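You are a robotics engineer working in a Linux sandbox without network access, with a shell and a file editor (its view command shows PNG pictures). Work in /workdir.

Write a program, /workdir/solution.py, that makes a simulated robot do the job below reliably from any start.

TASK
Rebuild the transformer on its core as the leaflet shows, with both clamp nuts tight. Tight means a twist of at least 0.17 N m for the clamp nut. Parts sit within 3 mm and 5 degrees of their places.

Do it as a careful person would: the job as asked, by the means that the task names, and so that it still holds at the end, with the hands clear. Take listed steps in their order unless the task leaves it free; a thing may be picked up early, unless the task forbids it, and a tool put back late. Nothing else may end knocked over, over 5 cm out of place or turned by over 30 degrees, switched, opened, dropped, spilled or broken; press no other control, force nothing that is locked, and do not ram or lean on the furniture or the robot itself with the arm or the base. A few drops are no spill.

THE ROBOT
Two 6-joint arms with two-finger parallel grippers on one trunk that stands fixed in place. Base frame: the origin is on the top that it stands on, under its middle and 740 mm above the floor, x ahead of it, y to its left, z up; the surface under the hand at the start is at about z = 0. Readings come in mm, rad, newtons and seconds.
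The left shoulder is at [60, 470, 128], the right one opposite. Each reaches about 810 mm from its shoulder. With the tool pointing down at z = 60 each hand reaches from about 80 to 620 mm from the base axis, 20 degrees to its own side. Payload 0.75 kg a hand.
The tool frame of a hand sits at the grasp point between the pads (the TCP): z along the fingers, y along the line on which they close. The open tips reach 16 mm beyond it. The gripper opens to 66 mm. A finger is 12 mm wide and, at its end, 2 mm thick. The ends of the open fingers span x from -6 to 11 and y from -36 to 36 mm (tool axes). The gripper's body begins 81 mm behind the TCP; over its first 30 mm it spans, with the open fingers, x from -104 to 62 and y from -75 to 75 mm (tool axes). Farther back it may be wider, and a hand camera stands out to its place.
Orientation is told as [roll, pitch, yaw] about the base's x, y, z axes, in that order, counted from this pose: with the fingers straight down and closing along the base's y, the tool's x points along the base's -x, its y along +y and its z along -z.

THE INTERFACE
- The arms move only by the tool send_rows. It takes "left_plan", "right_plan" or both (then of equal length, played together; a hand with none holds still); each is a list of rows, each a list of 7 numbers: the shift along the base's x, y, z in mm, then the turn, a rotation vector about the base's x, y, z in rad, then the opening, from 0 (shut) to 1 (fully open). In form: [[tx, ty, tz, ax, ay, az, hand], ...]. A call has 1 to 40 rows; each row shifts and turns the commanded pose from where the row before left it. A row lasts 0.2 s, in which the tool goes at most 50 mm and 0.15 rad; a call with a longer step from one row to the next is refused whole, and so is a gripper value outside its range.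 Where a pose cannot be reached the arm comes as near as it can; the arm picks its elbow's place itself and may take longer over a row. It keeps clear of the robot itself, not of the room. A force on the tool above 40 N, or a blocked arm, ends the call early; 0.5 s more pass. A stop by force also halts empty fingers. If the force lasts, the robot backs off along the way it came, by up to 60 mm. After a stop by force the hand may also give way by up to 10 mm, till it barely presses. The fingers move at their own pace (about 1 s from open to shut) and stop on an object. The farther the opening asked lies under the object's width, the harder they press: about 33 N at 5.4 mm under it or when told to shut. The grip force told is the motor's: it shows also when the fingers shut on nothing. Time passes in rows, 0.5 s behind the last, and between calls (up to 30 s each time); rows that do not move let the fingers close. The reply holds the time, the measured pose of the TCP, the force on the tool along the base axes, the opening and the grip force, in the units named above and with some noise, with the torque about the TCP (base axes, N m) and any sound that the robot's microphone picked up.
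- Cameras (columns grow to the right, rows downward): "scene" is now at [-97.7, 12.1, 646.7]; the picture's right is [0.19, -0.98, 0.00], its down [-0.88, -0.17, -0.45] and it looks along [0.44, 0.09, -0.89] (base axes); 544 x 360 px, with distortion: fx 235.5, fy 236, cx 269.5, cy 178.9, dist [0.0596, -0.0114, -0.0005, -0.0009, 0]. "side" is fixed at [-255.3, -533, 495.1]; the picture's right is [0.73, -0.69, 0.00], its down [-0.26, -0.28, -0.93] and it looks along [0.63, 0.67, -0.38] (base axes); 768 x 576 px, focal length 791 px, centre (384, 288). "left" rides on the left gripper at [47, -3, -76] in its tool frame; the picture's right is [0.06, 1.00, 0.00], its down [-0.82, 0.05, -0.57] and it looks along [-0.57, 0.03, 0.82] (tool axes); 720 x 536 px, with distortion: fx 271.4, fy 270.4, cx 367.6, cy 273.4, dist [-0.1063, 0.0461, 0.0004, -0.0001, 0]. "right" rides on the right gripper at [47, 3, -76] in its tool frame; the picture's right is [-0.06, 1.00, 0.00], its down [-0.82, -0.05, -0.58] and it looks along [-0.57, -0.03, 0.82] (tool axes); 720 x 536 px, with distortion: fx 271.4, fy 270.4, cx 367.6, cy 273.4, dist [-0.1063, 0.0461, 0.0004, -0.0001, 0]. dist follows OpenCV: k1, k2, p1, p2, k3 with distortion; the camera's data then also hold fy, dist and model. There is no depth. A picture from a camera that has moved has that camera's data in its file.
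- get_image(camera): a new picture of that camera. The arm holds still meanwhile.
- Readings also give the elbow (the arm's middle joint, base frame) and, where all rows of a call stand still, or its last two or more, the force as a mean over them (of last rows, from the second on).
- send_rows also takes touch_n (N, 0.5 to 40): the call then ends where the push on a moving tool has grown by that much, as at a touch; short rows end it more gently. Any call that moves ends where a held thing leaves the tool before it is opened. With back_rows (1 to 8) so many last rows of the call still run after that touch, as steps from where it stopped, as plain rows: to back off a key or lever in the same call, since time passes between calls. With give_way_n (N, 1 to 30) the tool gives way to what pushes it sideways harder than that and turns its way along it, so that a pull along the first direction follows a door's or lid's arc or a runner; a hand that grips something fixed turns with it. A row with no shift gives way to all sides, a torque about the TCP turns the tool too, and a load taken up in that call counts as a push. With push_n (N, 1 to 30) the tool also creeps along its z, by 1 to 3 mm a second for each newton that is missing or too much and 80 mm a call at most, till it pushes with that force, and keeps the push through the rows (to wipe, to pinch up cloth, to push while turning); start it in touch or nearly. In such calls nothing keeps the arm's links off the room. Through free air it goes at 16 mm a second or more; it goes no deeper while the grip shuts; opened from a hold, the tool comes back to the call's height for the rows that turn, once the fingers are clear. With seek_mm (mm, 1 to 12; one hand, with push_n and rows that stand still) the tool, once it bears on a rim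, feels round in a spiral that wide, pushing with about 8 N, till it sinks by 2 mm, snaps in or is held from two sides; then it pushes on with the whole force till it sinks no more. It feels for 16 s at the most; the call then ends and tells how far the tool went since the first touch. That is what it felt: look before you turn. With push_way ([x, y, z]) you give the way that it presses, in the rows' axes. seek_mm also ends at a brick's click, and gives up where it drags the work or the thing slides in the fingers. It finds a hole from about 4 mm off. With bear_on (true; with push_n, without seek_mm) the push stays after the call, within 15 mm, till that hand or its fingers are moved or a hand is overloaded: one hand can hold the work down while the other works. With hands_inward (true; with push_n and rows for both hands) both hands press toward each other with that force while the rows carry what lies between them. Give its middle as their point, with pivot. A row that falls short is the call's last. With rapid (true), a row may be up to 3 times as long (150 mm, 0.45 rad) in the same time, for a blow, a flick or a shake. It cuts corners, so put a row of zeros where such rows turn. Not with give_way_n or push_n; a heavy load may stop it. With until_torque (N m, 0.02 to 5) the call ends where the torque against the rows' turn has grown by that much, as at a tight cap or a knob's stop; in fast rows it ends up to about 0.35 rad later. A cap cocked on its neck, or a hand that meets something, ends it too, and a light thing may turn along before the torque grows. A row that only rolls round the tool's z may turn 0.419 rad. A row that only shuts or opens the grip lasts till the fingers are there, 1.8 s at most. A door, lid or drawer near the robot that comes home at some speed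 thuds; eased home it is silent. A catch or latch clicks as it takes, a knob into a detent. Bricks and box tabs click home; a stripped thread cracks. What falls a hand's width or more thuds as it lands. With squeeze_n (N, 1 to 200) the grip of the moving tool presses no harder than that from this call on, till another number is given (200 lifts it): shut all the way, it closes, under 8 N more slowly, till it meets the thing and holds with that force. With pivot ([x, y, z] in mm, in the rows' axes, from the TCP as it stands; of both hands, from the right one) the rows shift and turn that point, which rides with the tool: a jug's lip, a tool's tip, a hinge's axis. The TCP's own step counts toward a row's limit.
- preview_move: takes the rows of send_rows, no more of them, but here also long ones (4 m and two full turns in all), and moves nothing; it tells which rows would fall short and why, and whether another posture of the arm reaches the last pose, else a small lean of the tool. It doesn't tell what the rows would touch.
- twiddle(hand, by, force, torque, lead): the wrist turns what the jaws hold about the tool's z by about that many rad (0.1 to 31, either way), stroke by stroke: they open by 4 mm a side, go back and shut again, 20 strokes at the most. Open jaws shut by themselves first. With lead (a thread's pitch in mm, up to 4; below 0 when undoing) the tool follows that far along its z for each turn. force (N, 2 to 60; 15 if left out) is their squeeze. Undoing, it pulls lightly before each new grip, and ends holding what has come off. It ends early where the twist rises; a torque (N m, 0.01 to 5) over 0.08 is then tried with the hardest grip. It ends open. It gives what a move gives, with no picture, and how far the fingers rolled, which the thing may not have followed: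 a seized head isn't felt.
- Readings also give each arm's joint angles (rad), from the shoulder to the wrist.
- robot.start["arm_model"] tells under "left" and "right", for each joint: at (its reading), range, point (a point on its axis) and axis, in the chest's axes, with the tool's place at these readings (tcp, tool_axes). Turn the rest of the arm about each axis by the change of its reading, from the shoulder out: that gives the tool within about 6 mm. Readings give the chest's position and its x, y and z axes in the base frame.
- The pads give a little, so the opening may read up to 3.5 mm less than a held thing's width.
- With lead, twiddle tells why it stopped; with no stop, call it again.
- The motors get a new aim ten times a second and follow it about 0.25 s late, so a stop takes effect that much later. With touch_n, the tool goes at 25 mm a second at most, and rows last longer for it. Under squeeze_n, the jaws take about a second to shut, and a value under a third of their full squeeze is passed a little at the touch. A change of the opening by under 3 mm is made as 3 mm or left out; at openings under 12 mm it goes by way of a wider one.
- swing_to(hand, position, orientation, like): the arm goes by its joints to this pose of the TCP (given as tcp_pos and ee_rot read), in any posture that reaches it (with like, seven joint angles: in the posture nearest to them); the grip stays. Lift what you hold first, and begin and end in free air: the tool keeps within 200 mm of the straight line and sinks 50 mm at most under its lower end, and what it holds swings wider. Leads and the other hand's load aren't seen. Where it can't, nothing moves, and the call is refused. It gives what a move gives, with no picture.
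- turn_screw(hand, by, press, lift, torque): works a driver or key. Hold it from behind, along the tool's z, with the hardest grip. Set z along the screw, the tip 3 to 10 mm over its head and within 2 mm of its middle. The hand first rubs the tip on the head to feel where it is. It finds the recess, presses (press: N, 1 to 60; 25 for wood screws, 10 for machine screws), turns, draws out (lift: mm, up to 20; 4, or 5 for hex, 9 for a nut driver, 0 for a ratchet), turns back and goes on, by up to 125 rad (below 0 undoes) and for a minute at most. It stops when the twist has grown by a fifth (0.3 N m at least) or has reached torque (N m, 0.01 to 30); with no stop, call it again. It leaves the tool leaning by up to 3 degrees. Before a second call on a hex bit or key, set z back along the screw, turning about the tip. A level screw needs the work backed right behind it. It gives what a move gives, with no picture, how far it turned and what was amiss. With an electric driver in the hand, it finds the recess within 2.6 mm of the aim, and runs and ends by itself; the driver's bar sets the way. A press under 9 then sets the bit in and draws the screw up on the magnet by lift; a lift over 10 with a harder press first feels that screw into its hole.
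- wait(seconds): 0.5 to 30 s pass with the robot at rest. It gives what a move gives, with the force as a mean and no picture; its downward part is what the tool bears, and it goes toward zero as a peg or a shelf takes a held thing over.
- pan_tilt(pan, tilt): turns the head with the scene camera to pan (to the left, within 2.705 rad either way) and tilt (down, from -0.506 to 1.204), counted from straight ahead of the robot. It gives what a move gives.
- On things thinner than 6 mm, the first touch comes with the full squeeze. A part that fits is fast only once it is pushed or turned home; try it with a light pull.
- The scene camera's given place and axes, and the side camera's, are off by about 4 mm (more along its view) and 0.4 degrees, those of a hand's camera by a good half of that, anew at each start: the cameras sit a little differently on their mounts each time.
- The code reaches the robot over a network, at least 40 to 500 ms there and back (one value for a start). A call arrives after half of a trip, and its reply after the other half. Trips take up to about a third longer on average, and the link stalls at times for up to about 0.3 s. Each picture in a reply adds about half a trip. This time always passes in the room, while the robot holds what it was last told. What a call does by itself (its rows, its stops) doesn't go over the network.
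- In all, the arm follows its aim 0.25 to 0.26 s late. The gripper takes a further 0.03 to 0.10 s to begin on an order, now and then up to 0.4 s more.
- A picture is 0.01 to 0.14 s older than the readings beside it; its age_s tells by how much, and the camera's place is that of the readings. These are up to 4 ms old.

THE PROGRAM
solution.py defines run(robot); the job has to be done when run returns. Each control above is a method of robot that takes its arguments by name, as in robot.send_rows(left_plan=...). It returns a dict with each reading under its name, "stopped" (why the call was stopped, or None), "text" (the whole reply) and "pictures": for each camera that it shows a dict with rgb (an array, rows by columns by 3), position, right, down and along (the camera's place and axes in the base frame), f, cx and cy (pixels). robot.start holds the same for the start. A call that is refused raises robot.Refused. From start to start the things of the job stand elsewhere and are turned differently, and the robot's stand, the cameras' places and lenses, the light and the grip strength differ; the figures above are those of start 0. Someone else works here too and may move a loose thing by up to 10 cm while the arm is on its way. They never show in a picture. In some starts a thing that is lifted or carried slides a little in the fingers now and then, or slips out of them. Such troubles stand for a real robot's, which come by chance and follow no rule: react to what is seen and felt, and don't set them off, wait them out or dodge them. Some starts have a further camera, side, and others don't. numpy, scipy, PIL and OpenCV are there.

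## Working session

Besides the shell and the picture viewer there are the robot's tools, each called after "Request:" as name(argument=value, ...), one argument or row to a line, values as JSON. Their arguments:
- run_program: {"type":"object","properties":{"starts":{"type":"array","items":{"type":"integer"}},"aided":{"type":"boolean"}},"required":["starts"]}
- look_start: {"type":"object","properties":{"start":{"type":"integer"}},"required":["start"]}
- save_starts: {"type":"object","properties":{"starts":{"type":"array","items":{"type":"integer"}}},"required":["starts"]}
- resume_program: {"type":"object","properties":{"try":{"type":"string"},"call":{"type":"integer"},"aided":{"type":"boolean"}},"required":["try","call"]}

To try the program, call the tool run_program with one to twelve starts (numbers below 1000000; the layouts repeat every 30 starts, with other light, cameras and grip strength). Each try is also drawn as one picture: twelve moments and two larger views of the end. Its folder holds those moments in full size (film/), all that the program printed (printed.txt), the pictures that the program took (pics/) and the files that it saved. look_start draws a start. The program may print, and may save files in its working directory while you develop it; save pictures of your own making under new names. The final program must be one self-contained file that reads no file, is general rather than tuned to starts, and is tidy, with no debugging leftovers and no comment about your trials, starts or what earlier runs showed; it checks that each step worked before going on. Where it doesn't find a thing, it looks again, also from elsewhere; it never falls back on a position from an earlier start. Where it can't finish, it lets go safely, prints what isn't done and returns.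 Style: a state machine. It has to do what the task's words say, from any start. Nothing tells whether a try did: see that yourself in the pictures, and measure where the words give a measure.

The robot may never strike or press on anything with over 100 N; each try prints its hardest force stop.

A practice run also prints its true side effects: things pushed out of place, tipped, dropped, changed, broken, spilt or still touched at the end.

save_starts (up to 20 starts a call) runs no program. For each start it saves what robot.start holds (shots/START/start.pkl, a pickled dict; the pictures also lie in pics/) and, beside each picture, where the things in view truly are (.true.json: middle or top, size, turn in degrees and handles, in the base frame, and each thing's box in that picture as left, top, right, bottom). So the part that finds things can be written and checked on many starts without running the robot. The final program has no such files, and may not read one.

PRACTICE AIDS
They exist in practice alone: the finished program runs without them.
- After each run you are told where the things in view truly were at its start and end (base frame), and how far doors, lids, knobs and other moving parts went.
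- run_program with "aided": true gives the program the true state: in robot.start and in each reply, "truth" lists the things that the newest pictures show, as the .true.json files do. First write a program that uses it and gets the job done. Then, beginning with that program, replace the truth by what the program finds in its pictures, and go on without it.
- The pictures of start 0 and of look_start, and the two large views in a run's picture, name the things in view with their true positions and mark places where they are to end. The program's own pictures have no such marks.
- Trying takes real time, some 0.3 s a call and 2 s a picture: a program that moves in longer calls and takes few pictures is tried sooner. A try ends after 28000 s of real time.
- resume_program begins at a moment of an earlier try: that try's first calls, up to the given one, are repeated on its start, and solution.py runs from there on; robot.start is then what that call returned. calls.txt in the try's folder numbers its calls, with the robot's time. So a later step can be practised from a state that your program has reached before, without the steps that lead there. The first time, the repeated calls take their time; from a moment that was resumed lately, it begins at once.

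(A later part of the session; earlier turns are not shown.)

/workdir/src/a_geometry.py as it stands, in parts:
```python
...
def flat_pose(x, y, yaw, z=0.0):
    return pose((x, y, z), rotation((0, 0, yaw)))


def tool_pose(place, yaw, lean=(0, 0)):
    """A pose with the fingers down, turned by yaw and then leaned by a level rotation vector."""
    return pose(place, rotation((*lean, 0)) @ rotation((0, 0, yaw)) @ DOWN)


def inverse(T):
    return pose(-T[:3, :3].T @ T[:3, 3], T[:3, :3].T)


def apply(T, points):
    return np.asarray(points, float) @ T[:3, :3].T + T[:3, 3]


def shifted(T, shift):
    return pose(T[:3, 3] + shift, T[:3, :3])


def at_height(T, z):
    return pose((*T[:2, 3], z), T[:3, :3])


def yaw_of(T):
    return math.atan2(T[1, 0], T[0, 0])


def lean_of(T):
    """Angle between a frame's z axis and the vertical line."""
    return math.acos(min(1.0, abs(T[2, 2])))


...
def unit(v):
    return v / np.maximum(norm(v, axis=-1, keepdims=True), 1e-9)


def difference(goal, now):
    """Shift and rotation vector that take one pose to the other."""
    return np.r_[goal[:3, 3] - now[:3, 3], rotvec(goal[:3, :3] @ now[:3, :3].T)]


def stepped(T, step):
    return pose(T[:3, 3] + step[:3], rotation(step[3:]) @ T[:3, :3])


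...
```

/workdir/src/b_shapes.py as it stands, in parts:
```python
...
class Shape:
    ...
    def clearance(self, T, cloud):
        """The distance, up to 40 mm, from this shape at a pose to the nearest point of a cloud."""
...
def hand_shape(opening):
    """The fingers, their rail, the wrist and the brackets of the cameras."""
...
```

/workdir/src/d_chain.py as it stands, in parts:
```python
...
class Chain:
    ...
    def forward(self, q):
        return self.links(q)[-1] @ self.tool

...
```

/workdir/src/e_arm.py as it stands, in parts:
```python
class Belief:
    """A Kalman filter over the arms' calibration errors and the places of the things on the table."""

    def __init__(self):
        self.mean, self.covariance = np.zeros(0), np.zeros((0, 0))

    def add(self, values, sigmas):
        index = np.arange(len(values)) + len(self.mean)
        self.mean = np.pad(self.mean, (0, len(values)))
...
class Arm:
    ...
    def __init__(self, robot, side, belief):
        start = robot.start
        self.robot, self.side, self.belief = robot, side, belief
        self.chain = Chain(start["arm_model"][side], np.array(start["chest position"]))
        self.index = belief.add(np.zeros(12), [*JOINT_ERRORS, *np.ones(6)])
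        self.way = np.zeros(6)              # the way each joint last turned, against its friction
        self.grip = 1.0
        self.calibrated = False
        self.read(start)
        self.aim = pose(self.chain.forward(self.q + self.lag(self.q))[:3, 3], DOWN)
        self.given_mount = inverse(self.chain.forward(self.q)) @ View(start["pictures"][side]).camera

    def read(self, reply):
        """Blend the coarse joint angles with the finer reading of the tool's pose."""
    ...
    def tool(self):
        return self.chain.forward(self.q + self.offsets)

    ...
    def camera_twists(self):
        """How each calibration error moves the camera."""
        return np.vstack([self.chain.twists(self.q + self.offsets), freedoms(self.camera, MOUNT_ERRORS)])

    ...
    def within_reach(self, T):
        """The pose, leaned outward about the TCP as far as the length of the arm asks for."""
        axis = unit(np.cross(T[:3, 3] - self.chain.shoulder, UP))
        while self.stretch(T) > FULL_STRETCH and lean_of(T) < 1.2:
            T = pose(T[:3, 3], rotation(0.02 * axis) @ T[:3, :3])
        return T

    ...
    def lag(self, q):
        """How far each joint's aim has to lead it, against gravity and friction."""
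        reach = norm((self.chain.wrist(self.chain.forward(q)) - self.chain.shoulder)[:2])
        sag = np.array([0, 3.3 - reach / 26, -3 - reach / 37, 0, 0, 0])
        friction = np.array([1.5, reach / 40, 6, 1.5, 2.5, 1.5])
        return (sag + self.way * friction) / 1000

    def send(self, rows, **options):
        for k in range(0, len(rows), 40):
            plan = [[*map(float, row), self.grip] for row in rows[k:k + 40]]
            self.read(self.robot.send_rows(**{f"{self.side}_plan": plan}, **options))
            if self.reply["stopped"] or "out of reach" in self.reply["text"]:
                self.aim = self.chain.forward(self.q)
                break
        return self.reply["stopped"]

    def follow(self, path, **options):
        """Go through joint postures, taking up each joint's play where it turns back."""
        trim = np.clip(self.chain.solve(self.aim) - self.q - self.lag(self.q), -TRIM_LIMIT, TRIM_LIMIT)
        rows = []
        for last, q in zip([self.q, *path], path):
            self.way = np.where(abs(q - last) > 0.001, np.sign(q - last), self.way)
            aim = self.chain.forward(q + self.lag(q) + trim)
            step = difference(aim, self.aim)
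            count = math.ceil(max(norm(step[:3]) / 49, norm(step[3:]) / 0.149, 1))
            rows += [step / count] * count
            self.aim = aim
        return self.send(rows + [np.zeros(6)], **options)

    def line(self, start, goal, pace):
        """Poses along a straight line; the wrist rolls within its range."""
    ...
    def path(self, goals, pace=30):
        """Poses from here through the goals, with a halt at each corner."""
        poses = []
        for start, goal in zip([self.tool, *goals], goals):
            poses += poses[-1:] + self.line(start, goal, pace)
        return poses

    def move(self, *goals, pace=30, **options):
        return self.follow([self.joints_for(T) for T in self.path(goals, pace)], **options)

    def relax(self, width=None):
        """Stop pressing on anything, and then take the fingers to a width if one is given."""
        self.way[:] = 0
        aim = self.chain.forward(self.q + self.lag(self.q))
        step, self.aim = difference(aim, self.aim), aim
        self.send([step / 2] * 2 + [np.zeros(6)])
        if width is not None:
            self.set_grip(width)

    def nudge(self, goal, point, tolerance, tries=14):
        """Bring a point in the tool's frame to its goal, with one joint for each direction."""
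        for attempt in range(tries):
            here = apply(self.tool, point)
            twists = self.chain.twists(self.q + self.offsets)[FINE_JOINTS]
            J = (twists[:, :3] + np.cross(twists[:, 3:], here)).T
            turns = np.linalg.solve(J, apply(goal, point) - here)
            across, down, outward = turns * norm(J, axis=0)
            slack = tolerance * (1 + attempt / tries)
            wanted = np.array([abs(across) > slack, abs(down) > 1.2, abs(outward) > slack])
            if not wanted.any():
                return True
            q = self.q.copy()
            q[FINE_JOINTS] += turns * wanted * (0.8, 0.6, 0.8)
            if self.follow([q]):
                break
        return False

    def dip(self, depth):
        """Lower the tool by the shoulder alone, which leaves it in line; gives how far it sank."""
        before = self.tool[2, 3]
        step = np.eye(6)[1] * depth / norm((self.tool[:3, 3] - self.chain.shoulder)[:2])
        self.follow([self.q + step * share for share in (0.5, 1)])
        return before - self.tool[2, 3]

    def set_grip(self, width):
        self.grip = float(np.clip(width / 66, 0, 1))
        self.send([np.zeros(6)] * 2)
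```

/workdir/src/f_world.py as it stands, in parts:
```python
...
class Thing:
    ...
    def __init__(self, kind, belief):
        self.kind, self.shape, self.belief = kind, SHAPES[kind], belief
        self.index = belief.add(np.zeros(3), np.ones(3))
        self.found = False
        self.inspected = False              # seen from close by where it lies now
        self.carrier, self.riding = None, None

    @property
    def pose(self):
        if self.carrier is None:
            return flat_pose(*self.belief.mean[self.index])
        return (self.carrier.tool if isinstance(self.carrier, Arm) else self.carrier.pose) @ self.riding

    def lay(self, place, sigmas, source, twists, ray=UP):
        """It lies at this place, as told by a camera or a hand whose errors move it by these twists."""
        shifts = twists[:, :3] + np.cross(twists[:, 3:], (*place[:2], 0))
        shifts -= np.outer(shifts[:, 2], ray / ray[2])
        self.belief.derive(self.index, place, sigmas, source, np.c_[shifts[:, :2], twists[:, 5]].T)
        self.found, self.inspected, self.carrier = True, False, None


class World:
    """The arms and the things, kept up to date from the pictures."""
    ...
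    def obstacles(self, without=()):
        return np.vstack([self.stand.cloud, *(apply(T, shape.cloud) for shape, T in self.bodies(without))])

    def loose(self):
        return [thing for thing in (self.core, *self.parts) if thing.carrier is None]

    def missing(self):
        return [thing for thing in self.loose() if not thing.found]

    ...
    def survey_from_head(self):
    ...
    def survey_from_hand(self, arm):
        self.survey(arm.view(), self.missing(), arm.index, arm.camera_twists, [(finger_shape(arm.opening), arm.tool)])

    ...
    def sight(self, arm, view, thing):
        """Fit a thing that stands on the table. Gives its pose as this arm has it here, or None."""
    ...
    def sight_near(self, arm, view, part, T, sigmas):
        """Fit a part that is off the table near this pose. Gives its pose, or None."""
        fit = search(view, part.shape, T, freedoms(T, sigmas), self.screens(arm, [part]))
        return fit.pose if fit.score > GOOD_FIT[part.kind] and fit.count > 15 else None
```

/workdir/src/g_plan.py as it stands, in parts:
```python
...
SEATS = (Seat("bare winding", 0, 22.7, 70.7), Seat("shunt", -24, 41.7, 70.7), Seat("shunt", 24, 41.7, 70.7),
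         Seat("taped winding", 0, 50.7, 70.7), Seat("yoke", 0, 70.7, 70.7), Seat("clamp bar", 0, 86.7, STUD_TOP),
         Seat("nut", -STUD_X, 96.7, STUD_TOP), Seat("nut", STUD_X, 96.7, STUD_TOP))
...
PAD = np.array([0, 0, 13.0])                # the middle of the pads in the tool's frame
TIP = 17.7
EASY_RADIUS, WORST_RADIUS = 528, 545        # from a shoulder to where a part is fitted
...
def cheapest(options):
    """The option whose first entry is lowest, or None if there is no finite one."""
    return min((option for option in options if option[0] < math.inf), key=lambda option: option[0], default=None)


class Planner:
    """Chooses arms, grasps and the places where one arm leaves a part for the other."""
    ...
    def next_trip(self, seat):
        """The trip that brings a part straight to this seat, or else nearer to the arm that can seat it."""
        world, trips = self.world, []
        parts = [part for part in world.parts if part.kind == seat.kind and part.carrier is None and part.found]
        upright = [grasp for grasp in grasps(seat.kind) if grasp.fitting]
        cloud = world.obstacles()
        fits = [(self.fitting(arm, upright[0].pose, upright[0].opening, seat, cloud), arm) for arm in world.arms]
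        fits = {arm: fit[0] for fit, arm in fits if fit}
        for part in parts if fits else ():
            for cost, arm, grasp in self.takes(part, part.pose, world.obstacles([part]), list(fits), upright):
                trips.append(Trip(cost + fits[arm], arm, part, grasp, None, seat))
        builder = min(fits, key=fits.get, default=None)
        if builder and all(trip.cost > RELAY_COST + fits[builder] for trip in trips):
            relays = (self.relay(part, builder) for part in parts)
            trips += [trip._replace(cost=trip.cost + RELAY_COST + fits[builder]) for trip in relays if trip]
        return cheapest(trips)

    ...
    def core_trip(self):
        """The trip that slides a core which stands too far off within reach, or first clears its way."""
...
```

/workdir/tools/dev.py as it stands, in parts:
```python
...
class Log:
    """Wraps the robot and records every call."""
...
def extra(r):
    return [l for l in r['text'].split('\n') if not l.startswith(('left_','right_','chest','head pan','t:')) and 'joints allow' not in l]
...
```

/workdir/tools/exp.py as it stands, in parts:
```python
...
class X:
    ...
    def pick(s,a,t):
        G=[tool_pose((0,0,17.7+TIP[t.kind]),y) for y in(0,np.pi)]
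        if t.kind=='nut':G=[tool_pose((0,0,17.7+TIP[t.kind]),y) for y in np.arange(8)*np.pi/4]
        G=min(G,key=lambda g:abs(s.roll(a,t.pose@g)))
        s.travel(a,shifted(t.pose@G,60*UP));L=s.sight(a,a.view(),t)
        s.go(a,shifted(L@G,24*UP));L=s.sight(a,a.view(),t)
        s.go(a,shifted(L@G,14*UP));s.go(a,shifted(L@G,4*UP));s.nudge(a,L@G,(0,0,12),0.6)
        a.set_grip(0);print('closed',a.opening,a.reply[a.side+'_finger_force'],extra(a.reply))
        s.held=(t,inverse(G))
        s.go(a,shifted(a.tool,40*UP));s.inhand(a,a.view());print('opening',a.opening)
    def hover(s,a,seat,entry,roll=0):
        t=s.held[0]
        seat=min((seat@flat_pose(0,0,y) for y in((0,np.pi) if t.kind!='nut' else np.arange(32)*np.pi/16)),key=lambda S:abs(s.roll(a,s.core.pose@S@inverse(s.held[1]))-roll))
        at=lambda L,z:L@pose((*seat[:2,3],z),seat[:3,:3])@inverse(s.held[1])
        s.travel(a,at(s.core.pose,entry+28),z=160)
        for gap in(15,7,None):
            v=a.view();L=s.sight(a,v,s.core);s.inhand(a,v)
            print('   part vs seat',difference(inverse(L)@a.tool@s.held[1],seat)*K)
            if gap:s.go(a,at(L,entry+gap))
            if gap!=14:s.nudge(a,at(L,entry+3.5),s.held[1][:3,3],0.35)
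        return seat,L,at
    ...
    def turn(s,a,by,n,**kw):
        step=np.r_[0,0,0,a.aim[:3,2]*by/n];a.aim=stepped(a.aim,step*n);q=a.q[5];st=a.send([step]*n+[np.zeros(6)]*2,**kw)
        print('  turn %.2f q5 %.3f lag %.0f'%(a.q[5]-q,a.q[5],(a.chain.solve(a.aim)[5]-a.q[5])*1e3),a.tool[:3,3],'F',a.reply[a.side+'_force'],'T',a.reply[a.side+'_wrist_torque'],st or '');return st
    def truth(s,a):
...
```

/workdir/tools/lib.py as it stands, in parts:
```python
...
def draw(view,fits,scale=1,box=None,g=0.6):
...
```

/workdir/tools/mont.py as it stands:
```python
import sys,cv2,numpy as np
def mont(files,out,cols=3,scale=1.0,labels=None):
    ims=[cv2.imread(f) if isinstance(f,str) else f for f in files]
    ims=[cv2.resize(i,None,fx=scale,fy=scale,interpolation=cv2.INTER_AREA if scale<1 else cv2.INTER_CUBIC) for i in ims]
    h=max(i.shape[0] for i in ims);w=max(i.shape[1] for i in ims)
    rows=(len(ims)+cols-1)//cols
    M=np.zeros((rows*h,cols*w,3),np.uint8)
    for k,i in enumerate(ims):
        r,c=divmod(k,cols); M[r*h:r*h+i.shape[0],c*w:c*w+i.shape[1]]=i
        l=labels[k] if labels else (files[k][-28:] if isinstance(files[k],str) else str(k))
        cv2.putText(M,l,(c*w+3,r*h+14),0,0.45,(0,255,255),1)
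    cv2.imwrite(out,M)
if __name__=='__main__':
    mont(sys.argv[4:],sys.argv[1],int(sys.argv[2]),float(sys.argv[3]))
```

```bash
cd /workdir && python - <<'EOF'
s=open('src/e_arm.py').read()
s=s.replace('''class Belief:''','''class Trouble(Exception):
    """A step didn't work."""


class Belief:''')
a=s.index("    def send(self");b=s.index("    def follow(self")
s=s[:a]+'''    def send(self, rows, **options):
        """Run rows. Gives True if the stop that the options ask for ended them."""
        for k in range(0, len(rows), 40):
            plan = [[*map(float, row), self.grip] for row in rows[k:k + 40]]
            self.read(self.robot.send_rows(**{f"{self.side}_plan": plan}, **options))
            stopped = self.reply["stopped"] or ""
            if stopped or "out of reach" in self.reply["text"]:
                self.aim = self.chain.forward(self.q)
            if self.width and ("left the tool" in stopped or self.opening < self.width - 4.5):
                raise Trouble("the part slipped out of the fingers")
            if "grew" in stopped:
                return True
            if stopped:
                raise Trouble(f"the {self.side} hand met something")
        return False

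'''+s[b:]
s=s.replace('''            if self.follow([q]):
                break
''','''            self.follow([q])
''')
s=s.replace('''        self.grip = 1.0
''','''        self.grip = 1.0
        self.width = None                   # of the thing that it holds
''')
a=s.index("    def relax(self");b=s.index("    def nudge(self")
s=s[:a]+'''    def relax(self):
        """Stop pressing on anything."""
        self.way[:] = 0
        aim = self.chain.forward(self.q + self.lag(self.q))
        step, self.aim = difference(aim, self.aim), aim
        count = math.ceil(max(norm(step[:3]) / 20, norm(step[3:]) / 0.1, 1))
        self.send([step / count] * count + [np.zeros(6)])

    @property
    def rolled(self):
        """The angle of the wrist's last joint, counted about the tool's z."""
        return self.q[5] * np.sign(self.chain.axes[5] @ self.chain.tool[:3, 2])

    def roll(self, angle, pace=0.4, **options):
        count = math.ceil(abs(angle) / pace)
        step = np.r_[0, 0, 0, self.aim[:3, 2] * angle / count]
        self.aim = stepped(self.aim, step * count)
        return self.send([step] * count + [np.zeros(6)] * 2, **options)

'''+s[b:]
a=s.index("    def set_grip(self")
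s=s[:a]+'''    def open(self, width):
        self.grip, self.width = width / 66, None
        self.send([np.zeros(6)] * 2)

    def close(self, width):
        """Shut the fingers on a thing of this width."""
        self.grip = 0.0
        self.send([np.zeros(6)] * 2)
        if not -3.5 < self.opening - width < 2:
            raise Trouble(f"the fingers shut to {self.opening:.1f} mm, not to {width} mm")
        self.width = width


'''
open('src/e_arm.py','w').write(s)
s=open('src/f_world.py').read()
s=s.replace('''        self.carrier, self.riding = None, None
''','''        self.carrier, self.riding = None, None
        self.seat = None
''')
open('src/f_world.py','w').write(s)
s=open('src/g_plan.py').read()
s=s.replace("part.kind == seat.kind and part.carrier is None and part.found]","part.kind == seat.kind and part.found and not part.seat]")
open('src/g_plan.py','w').write(s)
EOF
cat > src/h_job.py <<'EOF'
# ---------------------------------------------------------------- the job

class State(Enum):
    SURVEY = auto()
    SEARCH = auto()
    PLAN = auto()
    CALIBRATE = auto()
    TAKE = auto()
    SLIDE = auto()
    SET_DOWN = auto()
    ALIGN = auto()
    INSERT = auto()
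    RUN_NUT = auto()
    TIGHTEN = auto()
    CHECK = auto()
    RECOVER = auto()
    FINISH = auto()
    END = auto()


HELD_ERRORS = (2, 0.8, 2, 1, 3, 1)
SEATED_ERRORS = (1.5, 1.5, 1.2, 1, 1, 1.5)
ROLL_LIMIT = 2.8
TIGHT_TORQUE = 0.3


def top_of(thing):
    return LEG_TOP if thing.kind == "core" else HEIGHTS[thing.kind]


class Job:
    """The state machine: each state is a method that gives the next state."""

    def __init__(self, robot):
        self.world = World(robot)
        self.planner = Planner(self.world)
        self.state = State.SURVEY
        self.trip = None
        self.core_seen = None               # the core's pose as the working arm last had it
        self.troubles = 0
        self.misses = 0                     # times that the part in hand has not gone on
        self.searched = 0

    def run(self):
        while self.state is not State.END:
            self.advance()

    def advance(self):
        try:
            self.state = getattr(self, self.state.name.lower())()
        except Trouble as trouble:
            print(f"{self.state.name}: {trouble}")
            self.troubles += 1
            self.state = State.RECOVER if self.troubles < 25 else State.END

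    def open_seats(self):
        return [seat for seat in SEATS if all(part.seat != seat for part in self.world.parts)]

    # ------------------------------------------------------------ ways through the air

    def travel(self, arm, goal):
        """Up, across and down to a pose, by the lowest way that keeps clear of everything."""
        load = self.world.load(arm)
        cloud, hand = self.world.obstacles([load]), hand_shape(round(max(arm.opening, 66 * arm.grip)))

        def gap(T):
            if not load:
                return hand.clearance(T, cloud)
            held = T @ load.riding
            return min(hand.clearance(T, cloud), load.shape.clearance(held, cloud),
                       apply(held, load.shape.corners())[:, 2].min())

        here, routes = arm.tool, []
        for z, inward in ((65, 0), (110, 0), (165, 0), (205, 0), (205, 0.25), (240, 0.25)):
            up, over = (arm.within_reach(at_height(T, max(z, T[2, 3]))) for T in (here, goal))
            drawn = [shifted(T, inward * (arm.chain.shoulder - T[:3, 3]) * (1, 1, 0)) for T in (up, over)]
            corners = [up, *drawn, over] if inward else [up, over]
            routes.append((-min(gap(T) for a, b in zip(corners, corners[1:]) for T in arm.line(a, b, 20)), corners))
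            if routes[-1][0] < -20:
                break
        corners = cheapest(routes)[1]
        corners = [T for T, end in zip(corners, [here, *[None] * (len(corners) - 2), goal])
                   if end is None or abs(T[2, 3] - end[2, 3]) > 3]
        arm.move(*corners, goal)

    def park(self, arm):
        goal = tool_pose((280, 0.96 * arm.chain.shoulder[1], 230), 0)
        if norm(arm.tool[:3, 3] - goal[:3, 3]) > 40:
            self.travel(arm, goal)

    def make_room(self, arm):
        for other in self.world.arms:
            if other is not arm:
                self.park(other)

    def look_from(self, arm, point, back, z, turn=0.0):
        """Take the hand to where it sees a point on the table from so far back."""
        way = (point - arm.chain.shoulder)[:2]
        radius = np.clip(norm(way) - back, 220, 525)
        place = arm.chain.shoulder[:2] + unit(way) * radius
        arm.grip = 1.0
        self.travel(arm, tool_pose((*place, z), math.atan2(way[1], way[0]) + turn))

    # ------------------------------------------------------------ finding and planning

    def survey(self):
        self.make_room(None)
        self.world.survey_from_head()
        return State.PLAN

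    def search(self):
        """Look for what is missing with the hands' cameras, from a new place each time."""
        places = [(420, 0), (450, 200), (450, -200), (200, 150), (200, -150), (300, 330), (300, -330)]
        if self.searched >= 2 * len(places):
            return State.FINISH
        x, y = places[self.searched // 2]
        arm = self.world.arms[self.searched % 2]
        self.searched += 1
        self.make_room(arm)
        self.look_from(arm, np.array([x, y, 0]), 90, 200)
        self.world.survey_from_hand(arm)
        return State.PLAN

    def plan(self):
        world, seats = self.world, self.open_seats()
        if not seats:
            return State.FINISH
        if world.missing() and self.searched < 6 or any(t.kind in ("core", seats[0].kind) for t in world.missing()):
            return State.SEARCH
        if not all(arm.calibrated for arm in world.arms):
            return State.CALIBRATE
        too_far = self.planner.radius([world.core.pose])[0] > WORST_RADIUS
        self.trip = self.planner.core_trip() if too_far else None
        self.trip = self.trip or self.planner.next_trip(seats[0])
        if not self.trip:
            print(f"no way to bring the {seats[0].kind} to its seat")
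            return State.FINISH
        self.misses = 0
        return State.TAKE

    def calibrate(self):
        """Look at a large thing with the wrist turned this way and that, to learn an arm's errors."""
        world = self.world
        arm = [arm for arm in world.arms if not arm.calibrated][-1]
        marks = [thing for thing in world.loose() if thing.found and thing.kind not in ("shunt", "nut")]
        marks.sort(key=lambda t: max(norm((t.pose[:3, 3] - arm.chain.shoulder)[:2]), 500) - 170 * (t is world.core))
        self.make_room(arm)
        good = 0
        for back, z, turn in ((50, 180, 0), (30, 165, 1.5), (30, 165, -1.5), (130, 165, 0)):
            self.look_from(arm, marks[0].pose[:3, 3], back, z, turn)
            view = arm.view()
            near = [mark for mark in marks if norm(mark.pose[:2, 3] - arm.tool[:2, 3]) < 200][:2]
            good += any([world.sight(arm, view, mark) is not None for mark in near])
        if good < 3:
            marks[0].found = False
            raise Trouble(f"the {marks[0].kind} isn't where it was")
        arm.calibrated = True
        return State.PLAN

    # ------------------------------------------------------------ taking and bringing nearer

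    def locate(self, arm, thing):
        """A close look at a thing that rests on the table or on the core."""
        world, view = self.world, arm.view()
        base = thing.carrier or thing
        seen = world.sight(arm, view, base)
        if seen is None:
            base.found = False
            raise Trouble(f"the {base.kind} isn't where it was")
        if base is world.core:
            self.core_seen = seen
        if base is not thing:
            seen = world.sight_near(arm, view, thing, seen @ thing.riding, SEATED_ERRORS)
            if seen is None:
                raise Trouble(f"the {thing.kind} isn't seen on the core")
            thing.riding = inverse(self.core_seen) @ seen
        return seen

    def take(self):
        _, arm, thing, grasp, _, seat = self.trip
        self.make_room(arm)
        planned = thing.pose
        above = top_of(thing) - apply(grasp.pose, (0, 0, TIP))[2]
        over = lambda T, z: shifted(T @ grasp.pose, z * UP)
        arm.grip = grasp.opening / 66
        self.travel(arm, over(planned, above + 50))
        first = self.locate(arm, thing)
        change = difference(first, planned)
        was_inspected, thing.inspected = thing.inspected, True
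        if not was_inspected and (norm(change[:2]) > 6 or abs(change[5]) > 0.2):
            return State.PLAN
        arm.move(over(first, above + 10))
        seen = self.locate(arm, thing)
        if norm(difference(seen, first)[:2]) > 3.5:
            thing.found = thing.carrier is not None
            raise Trouble(f"the {thing.kind} has moved")
        for _ in range(3):
            arm.move(over(seen, above + 4))
            if norm(apply(arm.tool, PAD)[:2] - apply(over(seen, 0), PAD)[:2]) < 2:
                break
        arm.move(over(seen, 3))
        arm.nudge(over(seen, 0), PAD, 0.6 if seat else 1.2)
        arm.close(grasp.width)
        if thing is self.world.core:
            return State.SLIDE
        thing.carrier, thing.riding = arm, inverse(grasp.pose)
        return State.ALIGN if seat else State.SET_DOWN

    def leave(self, arm, thing, T):
        """Let go of a thing that stands on the table at about this pose."""
        arm.relax()
        thing.lay((*T[:2, 3], yaw_of(T)), (2.5, 2.5, 0.05), arm.index[:6], arm.camera_twists[:6])
        thing.inspected = True
        arm.open(self.trip.grasp.opening)
        arm.move(shifted(arm.tool, (top_of(thing) + 15) * UP))

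    def slide(self):
        """Drag the core by its middle leg; it is too heavy to be lifted."""
        _, arm, core, grasp, target, _ = self.trip
        goal = at_height(target @ grasp.pose, arm.tool[2, 3])
        for _ in range(10):
            error = difference(goal, arm.tool)
            if norm(error[:2]) < 5 and abs(error[5]) < 0.07:
                break
            arm.move(goal, pace=8)
        self.leave(arm, core, arm.tool @ inverse(grasp.pose))
        self.locate(arm, core)
        return State.PLAN

    def set_down(self):
        _, arm, part, _, target, _ = self.trip
        over = lambda z: shifted(target, z * UP) @ inverse(part.riding)
        self.travel(arm, over(30))
        self.look_in_hand(arm, arm.view())
        arm.move(over(12))
        arm.move(over(2))
        self.sink(arm, lambda: part.pose[2, 3] + 2.5)
        if part.pose[2, 3] > 5:
            raise Trouble(f"the {part.kind} doesn't get down to the table")
        self.leave(arm, part, part.pose)
        return State.PLAN

    def sink(self, arm, remaining):
        """Lower the hand in small steps till nothing remains or it rests on something."""
        idle = 0
        while remaining() > 0 and idle < 3:
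            idle = idle + 1 if arm.dip(2.5) < 0.6 else 0

    # ------------------------------------------------------------ fitting

    def look_in_hand(self, arm, view):
        part = self.world.load(arm)
        errors = HELD_ERRORS if part.kind != "nut" else (*HELD_ERRORS[:5], 0)
        seen = self.world.sight_near(arm, view, part, part.pose, errors)
        if seen is not None:
            part.riding = inverse(arm.tool) @ seen
        return seen is not None

    def look_at_work(self, arm):
        """The core and the part in the hand, from one picture."""
        view = arm.view()
        seen = self.world.sight(arm, view, self.world.core)
        if seen is None:
            self.world.core.found = False
            raise Trouble("the core isn't where it was")
        self.core_seen = seen
        self.look_in_hand(arm, view)

    def on_core(self, part):
        return inverse(self.core_seen) @ part.pose

    def over_seat(self, z):
        """The tool's pose that holds the part in line with its seat, with its underside at this height."""
        return self.core_seen @ at_height(self.trip.target, z) @ inverse(self.trip.thing.riding)

    def align(self):
        _, arm, part, grasp, _, seat = self.trip
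        if not self.misses:
            fitting = self.planner.fitting(arm, inverse(part.riding), grasp.opening, seat, self.world.obstacles([part]))
            if not fitting:
                raise Trouble(f"the {part.kind} can't be brought over its seat")
            self.trip = self.trip._replace(target=fitting[1])
            self.core_seen = self.world.core.pose
            self.travel(arm, self.over_seat(seat.entry + 26))
            self.look_at_work(arm)
            arm.move(self.over_seat(seat.entry + 14))
        for gap in (7, None):
            if gap:
                self.look_at_work(arm)
                arm.move(self.over_seat(seat.entry + gap))
            else:
                self.look_at_work(arm)
            outward = (arm.tool[:3, 3] - arm.chain.shoulder) * (1, 1, 0)
            drift = 3.5 * (arm.chain.shoulder[2] - seat.entry) * outward / (outward @ outward)
            arm.nudge(shifted(self.over_seat(seat.entry + 3.5), drift), part.riding[:3, 3], 0.35)
        return State.INSERT

    def insert(self):
        _, arm, part, grasp, _, seat = self.trip
        height = lambda: self.on_core(part)[2, 3]
        if part.kind == "nut":
            self.sink(arm, lambda: height() - seat.entry + 5)
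            return State.RUN_NUT
        self.sink(arm, lambda: height() - max(seat.entry - 3, seat.z - 1.5))
        if height() > max(seat.entry - 2.5, seat.z + 2):
            self.misses += 1
            if self.misses > 6:
                raise Trouble(f"the {part.kind} doesn't go on")
            print(f"the {part.kind} rests on the rim")
            arm.relax()
            arm.move(self.over_seat(seat.entry + 8))
            return State.ALIGN
        for _ in range(10):
            if height() < seat.z + 2:
                break
            arm.move(self.over_seat(max(height() - 10, seat.z)))
        self.sink(arm, lambda: height() - seat.z + 1)
        if height() > seat.z + 3:
            raise Trouble(f"the {part.kind} sticks {height() - seat.z:.0f} mm over its seat")
        return self.let_go()

    def let_go(self):
        _, arm, part, grasp, target, _ = self.trip
        arm.relax()
        part.carrier, part.riding = self.world.core, target
        arm.open(grasp.opening)
        arm.move(at_height(arm.tool, target[2, 3] + TIP + 45))
        return State.CHECK

    def check(self):
        """See that the part lies in its seat."""
        _, arm, part, _, target, seat = self.trip
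        self.locate(arm, part)
        error = difference(part.riding, target)
        print(f"{part.kind}: {np.round(error[:3], 1)} mm, {np.degrees(error[3:]).round(1)} degrees from its seat")
        if norm(error[:2]) < 2.4 and abs(error[2]) < 2.4 and (norm(error[3:]) < rad(4) or part.kind == "nut"):
            part.seat, part.riding = seat, flat_pose(*part.riding[:2, 3], yaw_of(part.riding), seat.z)
        return State.PLAN

    # ------------------------------------------------------------ the nuts

    def regrip(self, arm, nut):
        """Let go of the nut, roll the wrist back and take the nut again by its middle."""
        arm.relax()
        nut.carrier, nut.riding = self.world.core, pose((self.trip.seat.x, 0, self.on_core(nut)[2, 3]))
        arm.open(40)
        arm.roll(-ROLL_LIMIT - arm.rolled)
        view = arm.view()
        seen = self.world.sight_near(arm, view, nut, self.core_seen @ nut.riding, (2, 2, 2, 0, 0, 0))
        if seen is None:
            raise Trouble("the nut isn't seen on its stud")
        self.core_seen = shifted(self.core_seen, (seen - self.core_seen @ nut.riding)[:3, 3] * (1, 1, 0))
        arm.nudge(pose(seen[:3, 3] + (TIP + 4) * UP, DOWN), (0, 0, 0), 0.5)
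        arm.close(self.trip.grasp.width)
        nut.carrier, nut.riding = arm, inverse(arm.tool) @ seen

    def run_nut(self):
        _, arm, nut, _, _, seat = self.trip
        for _ in range(12):
            if ROLL_LIMIT - arm.rolled > 0.3 and arm.roll(ROLL_LIMIT - arm.rolled, until_torque=0.1):
                return State.TIGHTEN
            self.regrip(arm, nut)
        raise Trouble("the nut doesn't run down")

    def tighten(self):
        return self.let_go()

    # ------------------------------------------------------------ troubles and the end

    def recover(self):
        return State.END

    def finish(self):
        self.make_room(None)
        for seat in self.open_seats():
            print(f"not done: {seat.kind}")
        return State.END


def run(robot):
    Job(robot).run()
EOF
cat > tools/hook.py <<'EOF'
"""Development wrapper: logs, overlays and checkpoints round the job."""
import lib,time
from lib import *
np.set_printoptions(suppress=True,linewidth=200,precision=2)
K=np.array([1,1,1,57.3,57.3,57.3])
G=dict(n=0,robot=None,job=None,t0=time.time())
NAME={id(s):k for k,s in SHAPES.items()}
_search=lib.search
def search(view,shape,T,free,others=(),attached=(),**k):
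    f=_search(view,shape,T,free,others,attached,**k);G['n']+=1
    name=NAME.get(id(shape)) or [k for k,s in SHAPES.items() if s.edges.shape==shape.edges.shape and s.solids[0][1]==shape.solids[0][1]+0] or 'fingers'
    if not isinstance(name,str):name=name[0]
    cv2.imwrite('v%03d_%s.jpg'%(G['n'],name.replace(' ','')),draw(view,[f]))
    pickle.dump((G['n'],G['robot'].n,name,view.camera,T,free,[(NAME.get(id(s),s),P) for s,P in others],[(NAME.get(id(s),s),P) for s,P in attached],f.pose,f.score),G['fits']);G['fits'].flush()
    print('    v%03d c%d %s s%.2f n%d chi%.0f'%(G['n'],G['robot'].n,name,f.score,f.count,f.amounts@f.amounts),(difference(f.pose,T)*K).round(1))
    return f
lib.search=search
def wrapm(cls,name,after):
    fn=getattr(cls,name)
    def w(self,*a,**k):
        n=G['robot'].n;r=fn(self,*a,**k);after(self,r,G['robot'].n-n,*a,**k);return r
    setattr(cls,name,w)
F=lambda a:np.round(a.reply[a.side+'_force']).astype(int)
wrapm(Arm,'move',lambda a,r,n,*g,**k:print('    move',g[-1][:3,3].round().astype(int),'err',(difference(g[-1],a.tool)*K).round(1),'F',F(a),[e for e in extra(a.reply) if 'so far' not in e] or ''))
wrapm(Arm,'nudge',lambda a,r,n,g,p,*x,**k:print('    nudge',r,n,'calls',(apply(g,p)-apply(a.tool,p)).round(2),(difference(g,a.tool)*K)[3:].round(1)))
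def off(a):
    j=G['job'];p=j.world.load(a)
    return (difference(j.on_core(p),j.trip.target)*K).round(1) if p and j.trip.seat and j.trip.target is not None else a.tool[:3,3].round(1)
wrapm(Arm,'dip',lambda a,r,n,d:print('    dip %.1f'%r,off(a),'F',F(a)))
wrapm(Arm,'roll',lambda a,r,n,*x,**k:print('    roll',np.round(x,2),k,r,'at %.2f'%a.rolled,a.tool[:3,3].round(1),'F',F(a),'T',a.reply[a.side+'_wrist_torque'],'op',a.opening,[e for e in extra(a.reply) if 'so far' not in e and 'stopped in' not in e] or ''))
wrapm(Arm,'close',lambda a,r,n,w:print('    closed',a.opening,a.reply[a.side+'_finger_force']))
wrapm(Job,'look_at_work',lambda j,r,n,a:print('    part vs seat',off(a)))
def attach(job,robot):
    job.world.robot=robot
    for a in job.world.arms:a.robot=robot
def drive(robot,resume=None,until=None,patch=None):
    robot=G['robot']=Log(robot);G['fits']=open('fits.pkl','wb')
    if resume:
        job,robot.n=pickle.load(open('/workdir/runs/%s.pkl'%resume,'rb'));attach(job,robot)
        for t in (job.world.leaflet,job.world.core,*job.world.parts):t.shape=SHAPES[t.kind]
    else: job=Job(robot)
    G['job']=job
    if patch:patch(job)
    while job.state is not State.END and not (until and until(job)):
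        t=job.trip
        if job.state.name not in('PLAN','SURVEY'):
            attach(job,None)
            for x in (job.world.leaflet,job.world.core,*job.world.parts):x.shape=None
            st=job.world.stand;pickle.dump((job,robot.n),open('ck%d_%s.pkl'%(robot.n,job.state.name),'wb'));attach(job,robot)
            for x in (job.world.leaflet,job.world.core,*job.world.parts):x.shape=SHAPES[x.kind]
        print('==',job.state.name,'call',robot.n,'%.0fs'%(time.time()-G['t0']),(t.arm.side,t.thing.kind,t.thing.pose[:2,3].round(),'lean %.0f'%np.degrees(lean_of(t.grasp.pose)),'seat' if t.seat else t.target[:2,3].round(),'%.1f'%t.cost) if job.state.name=='TAKE' else '')
        job.advance()
    return job
EOF
cat > solution.py <<'EOF'
import sys; sys.path.insert(0,'/workdir/tools')
from hook import *
def run(robot):
    drive(robot,until=lambda j:j.state is State.TIGHTEN)
EOF
python -c "
import sys; sys.path.insert(0,'/workdir/tools')
import hook"
```

```text
(no output)
```

Request:
run_program(
  starts=[23],
)

```text
start 23: the program ran to its end; ended at 520 s after 368 calls; force stops 0; side effects: tf nut1 is still touched; picture: runs/016_start23/film.png
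truly, at the start (base frame, mm): transformer core middle [264.0, -16.0, 53.0], turned 104.0 degrees; bare winding middle [302.0, 304.0, 10.0], turned -35.0 degrees; taped winding middle [390.0, -182.0, 10.0], turned -149.0 degrees; iron yoke middle [331.0, 158.0, 8.0], turned -136.0 degrees; clamp bar middle [421.0, 69.0, 5.0], turned -81.0 degrees; small iron shunt middle [420.0, -94.0, 5.0], turned 91.0 degrees; small iron shunt middle [304.0, -286.0, 5.0], turned -113.0 degrees; clamp nut middle [523.0, 214.0, 7.0], turned 136.0 degrees; clamp nut middle [283.0, -188.0, 7.0], turned -140.0 degrees; leaflet middle [625.0, -62.0, 133.0], turned -91.0 degrees
truly, at the end (base frame, mm): transformer core middle [264.0, -17.0, 53.0], turned 103.0 degrees; bare winding middle [264.0, -18.0, 33.0], turned -78.0 degrees; taped winding middle [264.0, -17.0, 61.0], turned -78.0 degrees; iron yoke middle [264.0, -18.0, 79.0], turned -77.0 degrees; clamp bar middle [264.0, -18.0, 94.0], turned -77.0 degrees; small iron shunt middle [259.0, 7.0, 47.0], turned 103.0 degrees; small iron shunt middle [269.0, -40.0, 47.0], turned -77.0 degrees; clamp nut middle [523.0, 214.0, 7.0], turned 136.0 degrees; clamp nut middle [278.0, -84.0, 104.0], turned 86.0 degrees; leaflet middle [625.0, -62.0, 133.0], turned -91.0 degrees
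at -2.80 [278.5 -82.1 116.8] F [-2 -3  0] T [-0.07, -0.03, -0.01] op 39.9 
    v093 c303 nut s0.43 n80 chi4 [-0.9 -1.9  3.6  0.   0.   0. ]
    nudge True 5 calls [ 0.34 -0.04 -0.39] [  5.2   2.6 135.2]
    closed 23.3 22.6
    roll [5.6] {'until_torque': 0.1} False at 2.80 [277.1 -85.5 122.4] F [0 0 0] T [0.05, -0.17, 0.02] op 23.3 
    roll [-5.6] {} False at -2.80 [276.4 -84.5 121.5] F [-2 -6 -2] T [0.18, -0.1, -0.01] op 40.3 
    v094 c314 nut s0.74 n80 chi5 [0.6 2.3 3.7 0.  0.  0. ]
    nudge True 5 calls [-0.03 -0.02  0.26] [  3.8   1.8 135. ]
    closed 23.1 23.0
    roll [5.6] {'until_torque': 0.1} False at 2.80 [277.  -80.2 128.1] F [-1  0 -4] T [0.29, -0.08, 0.03] op 22.9 
    roll [-5.6] {} False at -2.80 [276.7 -79.7 127.5] F [-3 -4 -3] T [0.17, -0.2, 0.03] op 39.5 
    v095 c325 nut s0.75 n79 chi0 [ 0.  -0.4 -0.2  0.   0.   0. ]
    nudge True 9 calls [ 0.71 -0.41 -1.12] [  3.    1.4 134.6]
    closed 23.1 23.1
    roll [5.61] {'until_torque': 0.1} False at 2.80 [277.  -83.2 125.2] F [-4 -5  1] T [0.12, -0.14, 0.07] op 23.1 
    roll [-5.6] {} False at -2.80 [276.8 -81.6 124.7] F [-1 -4 -1] T [0.05, -0.1, 0.01] op 39.9 
    v096 c340 nut s0.77 n79 chi0 [ 0.2 -0.1  0.5  0.   0.   0. ]
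    nudge True 2 calls [-0.5  -0.05 -0.19] [  3.    1.3 134.7]
    closed 23.3 23.3
    roll [5.6] {'until_torque': 0.1} False at 2.79 [276.8 -82.7 123.7] F [-1 -1  0] T [0.16, 0.05, 0.03] op 23.1 
    roll [-5.59] {} False at -2.80 [276.4 -81.2 123.6] F [-1 -2  1] T [0.08, -0.03, -0.02] op 40.1 
    v097 c348 nut s0.74 n80 chi0 [-0.1  0.3  0.7  0.   0.   0. ]
    nudge True 2 calls [0.54 0.19 0.54] [  3.1   1.3 135. ]
    closed 23.3 23.0
    roll [5.61] {'until_torque': 0.1} False at 2.79 [276.6 -83.1 121.9] F [1 3 0] T [-0.12, 0.13, 0.05] op 23.1 
    roll [-5.59] {} False at -2.80 [276.8 -81.8 120.7] F [-1  0  1] T [-0.13, 0.18, -0.01] op 40.1 
    v098 c356 nut s0.75 n80 chi0 [-0.1 -0.   0.5  0.   0.   0. ]
    nudge True 2 calls [ 0.11 -0.47 -0.41] [  2.5   1.3 134.8]
    closed 23.1 22.9
    roll [5.61] {'until_torque': 0.1} False at 2.80 [276.6 -82.6 123. ] F [-3 -5 -5] T [0.28, -0.07, 0.05] op 23.1 
    roll [-5.6] {} False at -2.80 [276.1 -81.2 122.3] F [-2 -4 -1] T [0.13, -0.16, 0.02] op 40.1 
    v099 c364 nut s0.77 n79 chi0 [ 0.1 -0.2 -0.1  0.   0.   0. ]
    nudge True 2 calls [ 0.47 -0.19  0.07] [  1.8   0.9 134.5]
    closed 23.3 22.7
    roll [5.6] {'until_torque': 0.1} True at 1.47 [276.9 -84.1 121. ] F [-1 -2  0] T [0.18, -0.19, -0.09] op 23.1
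```

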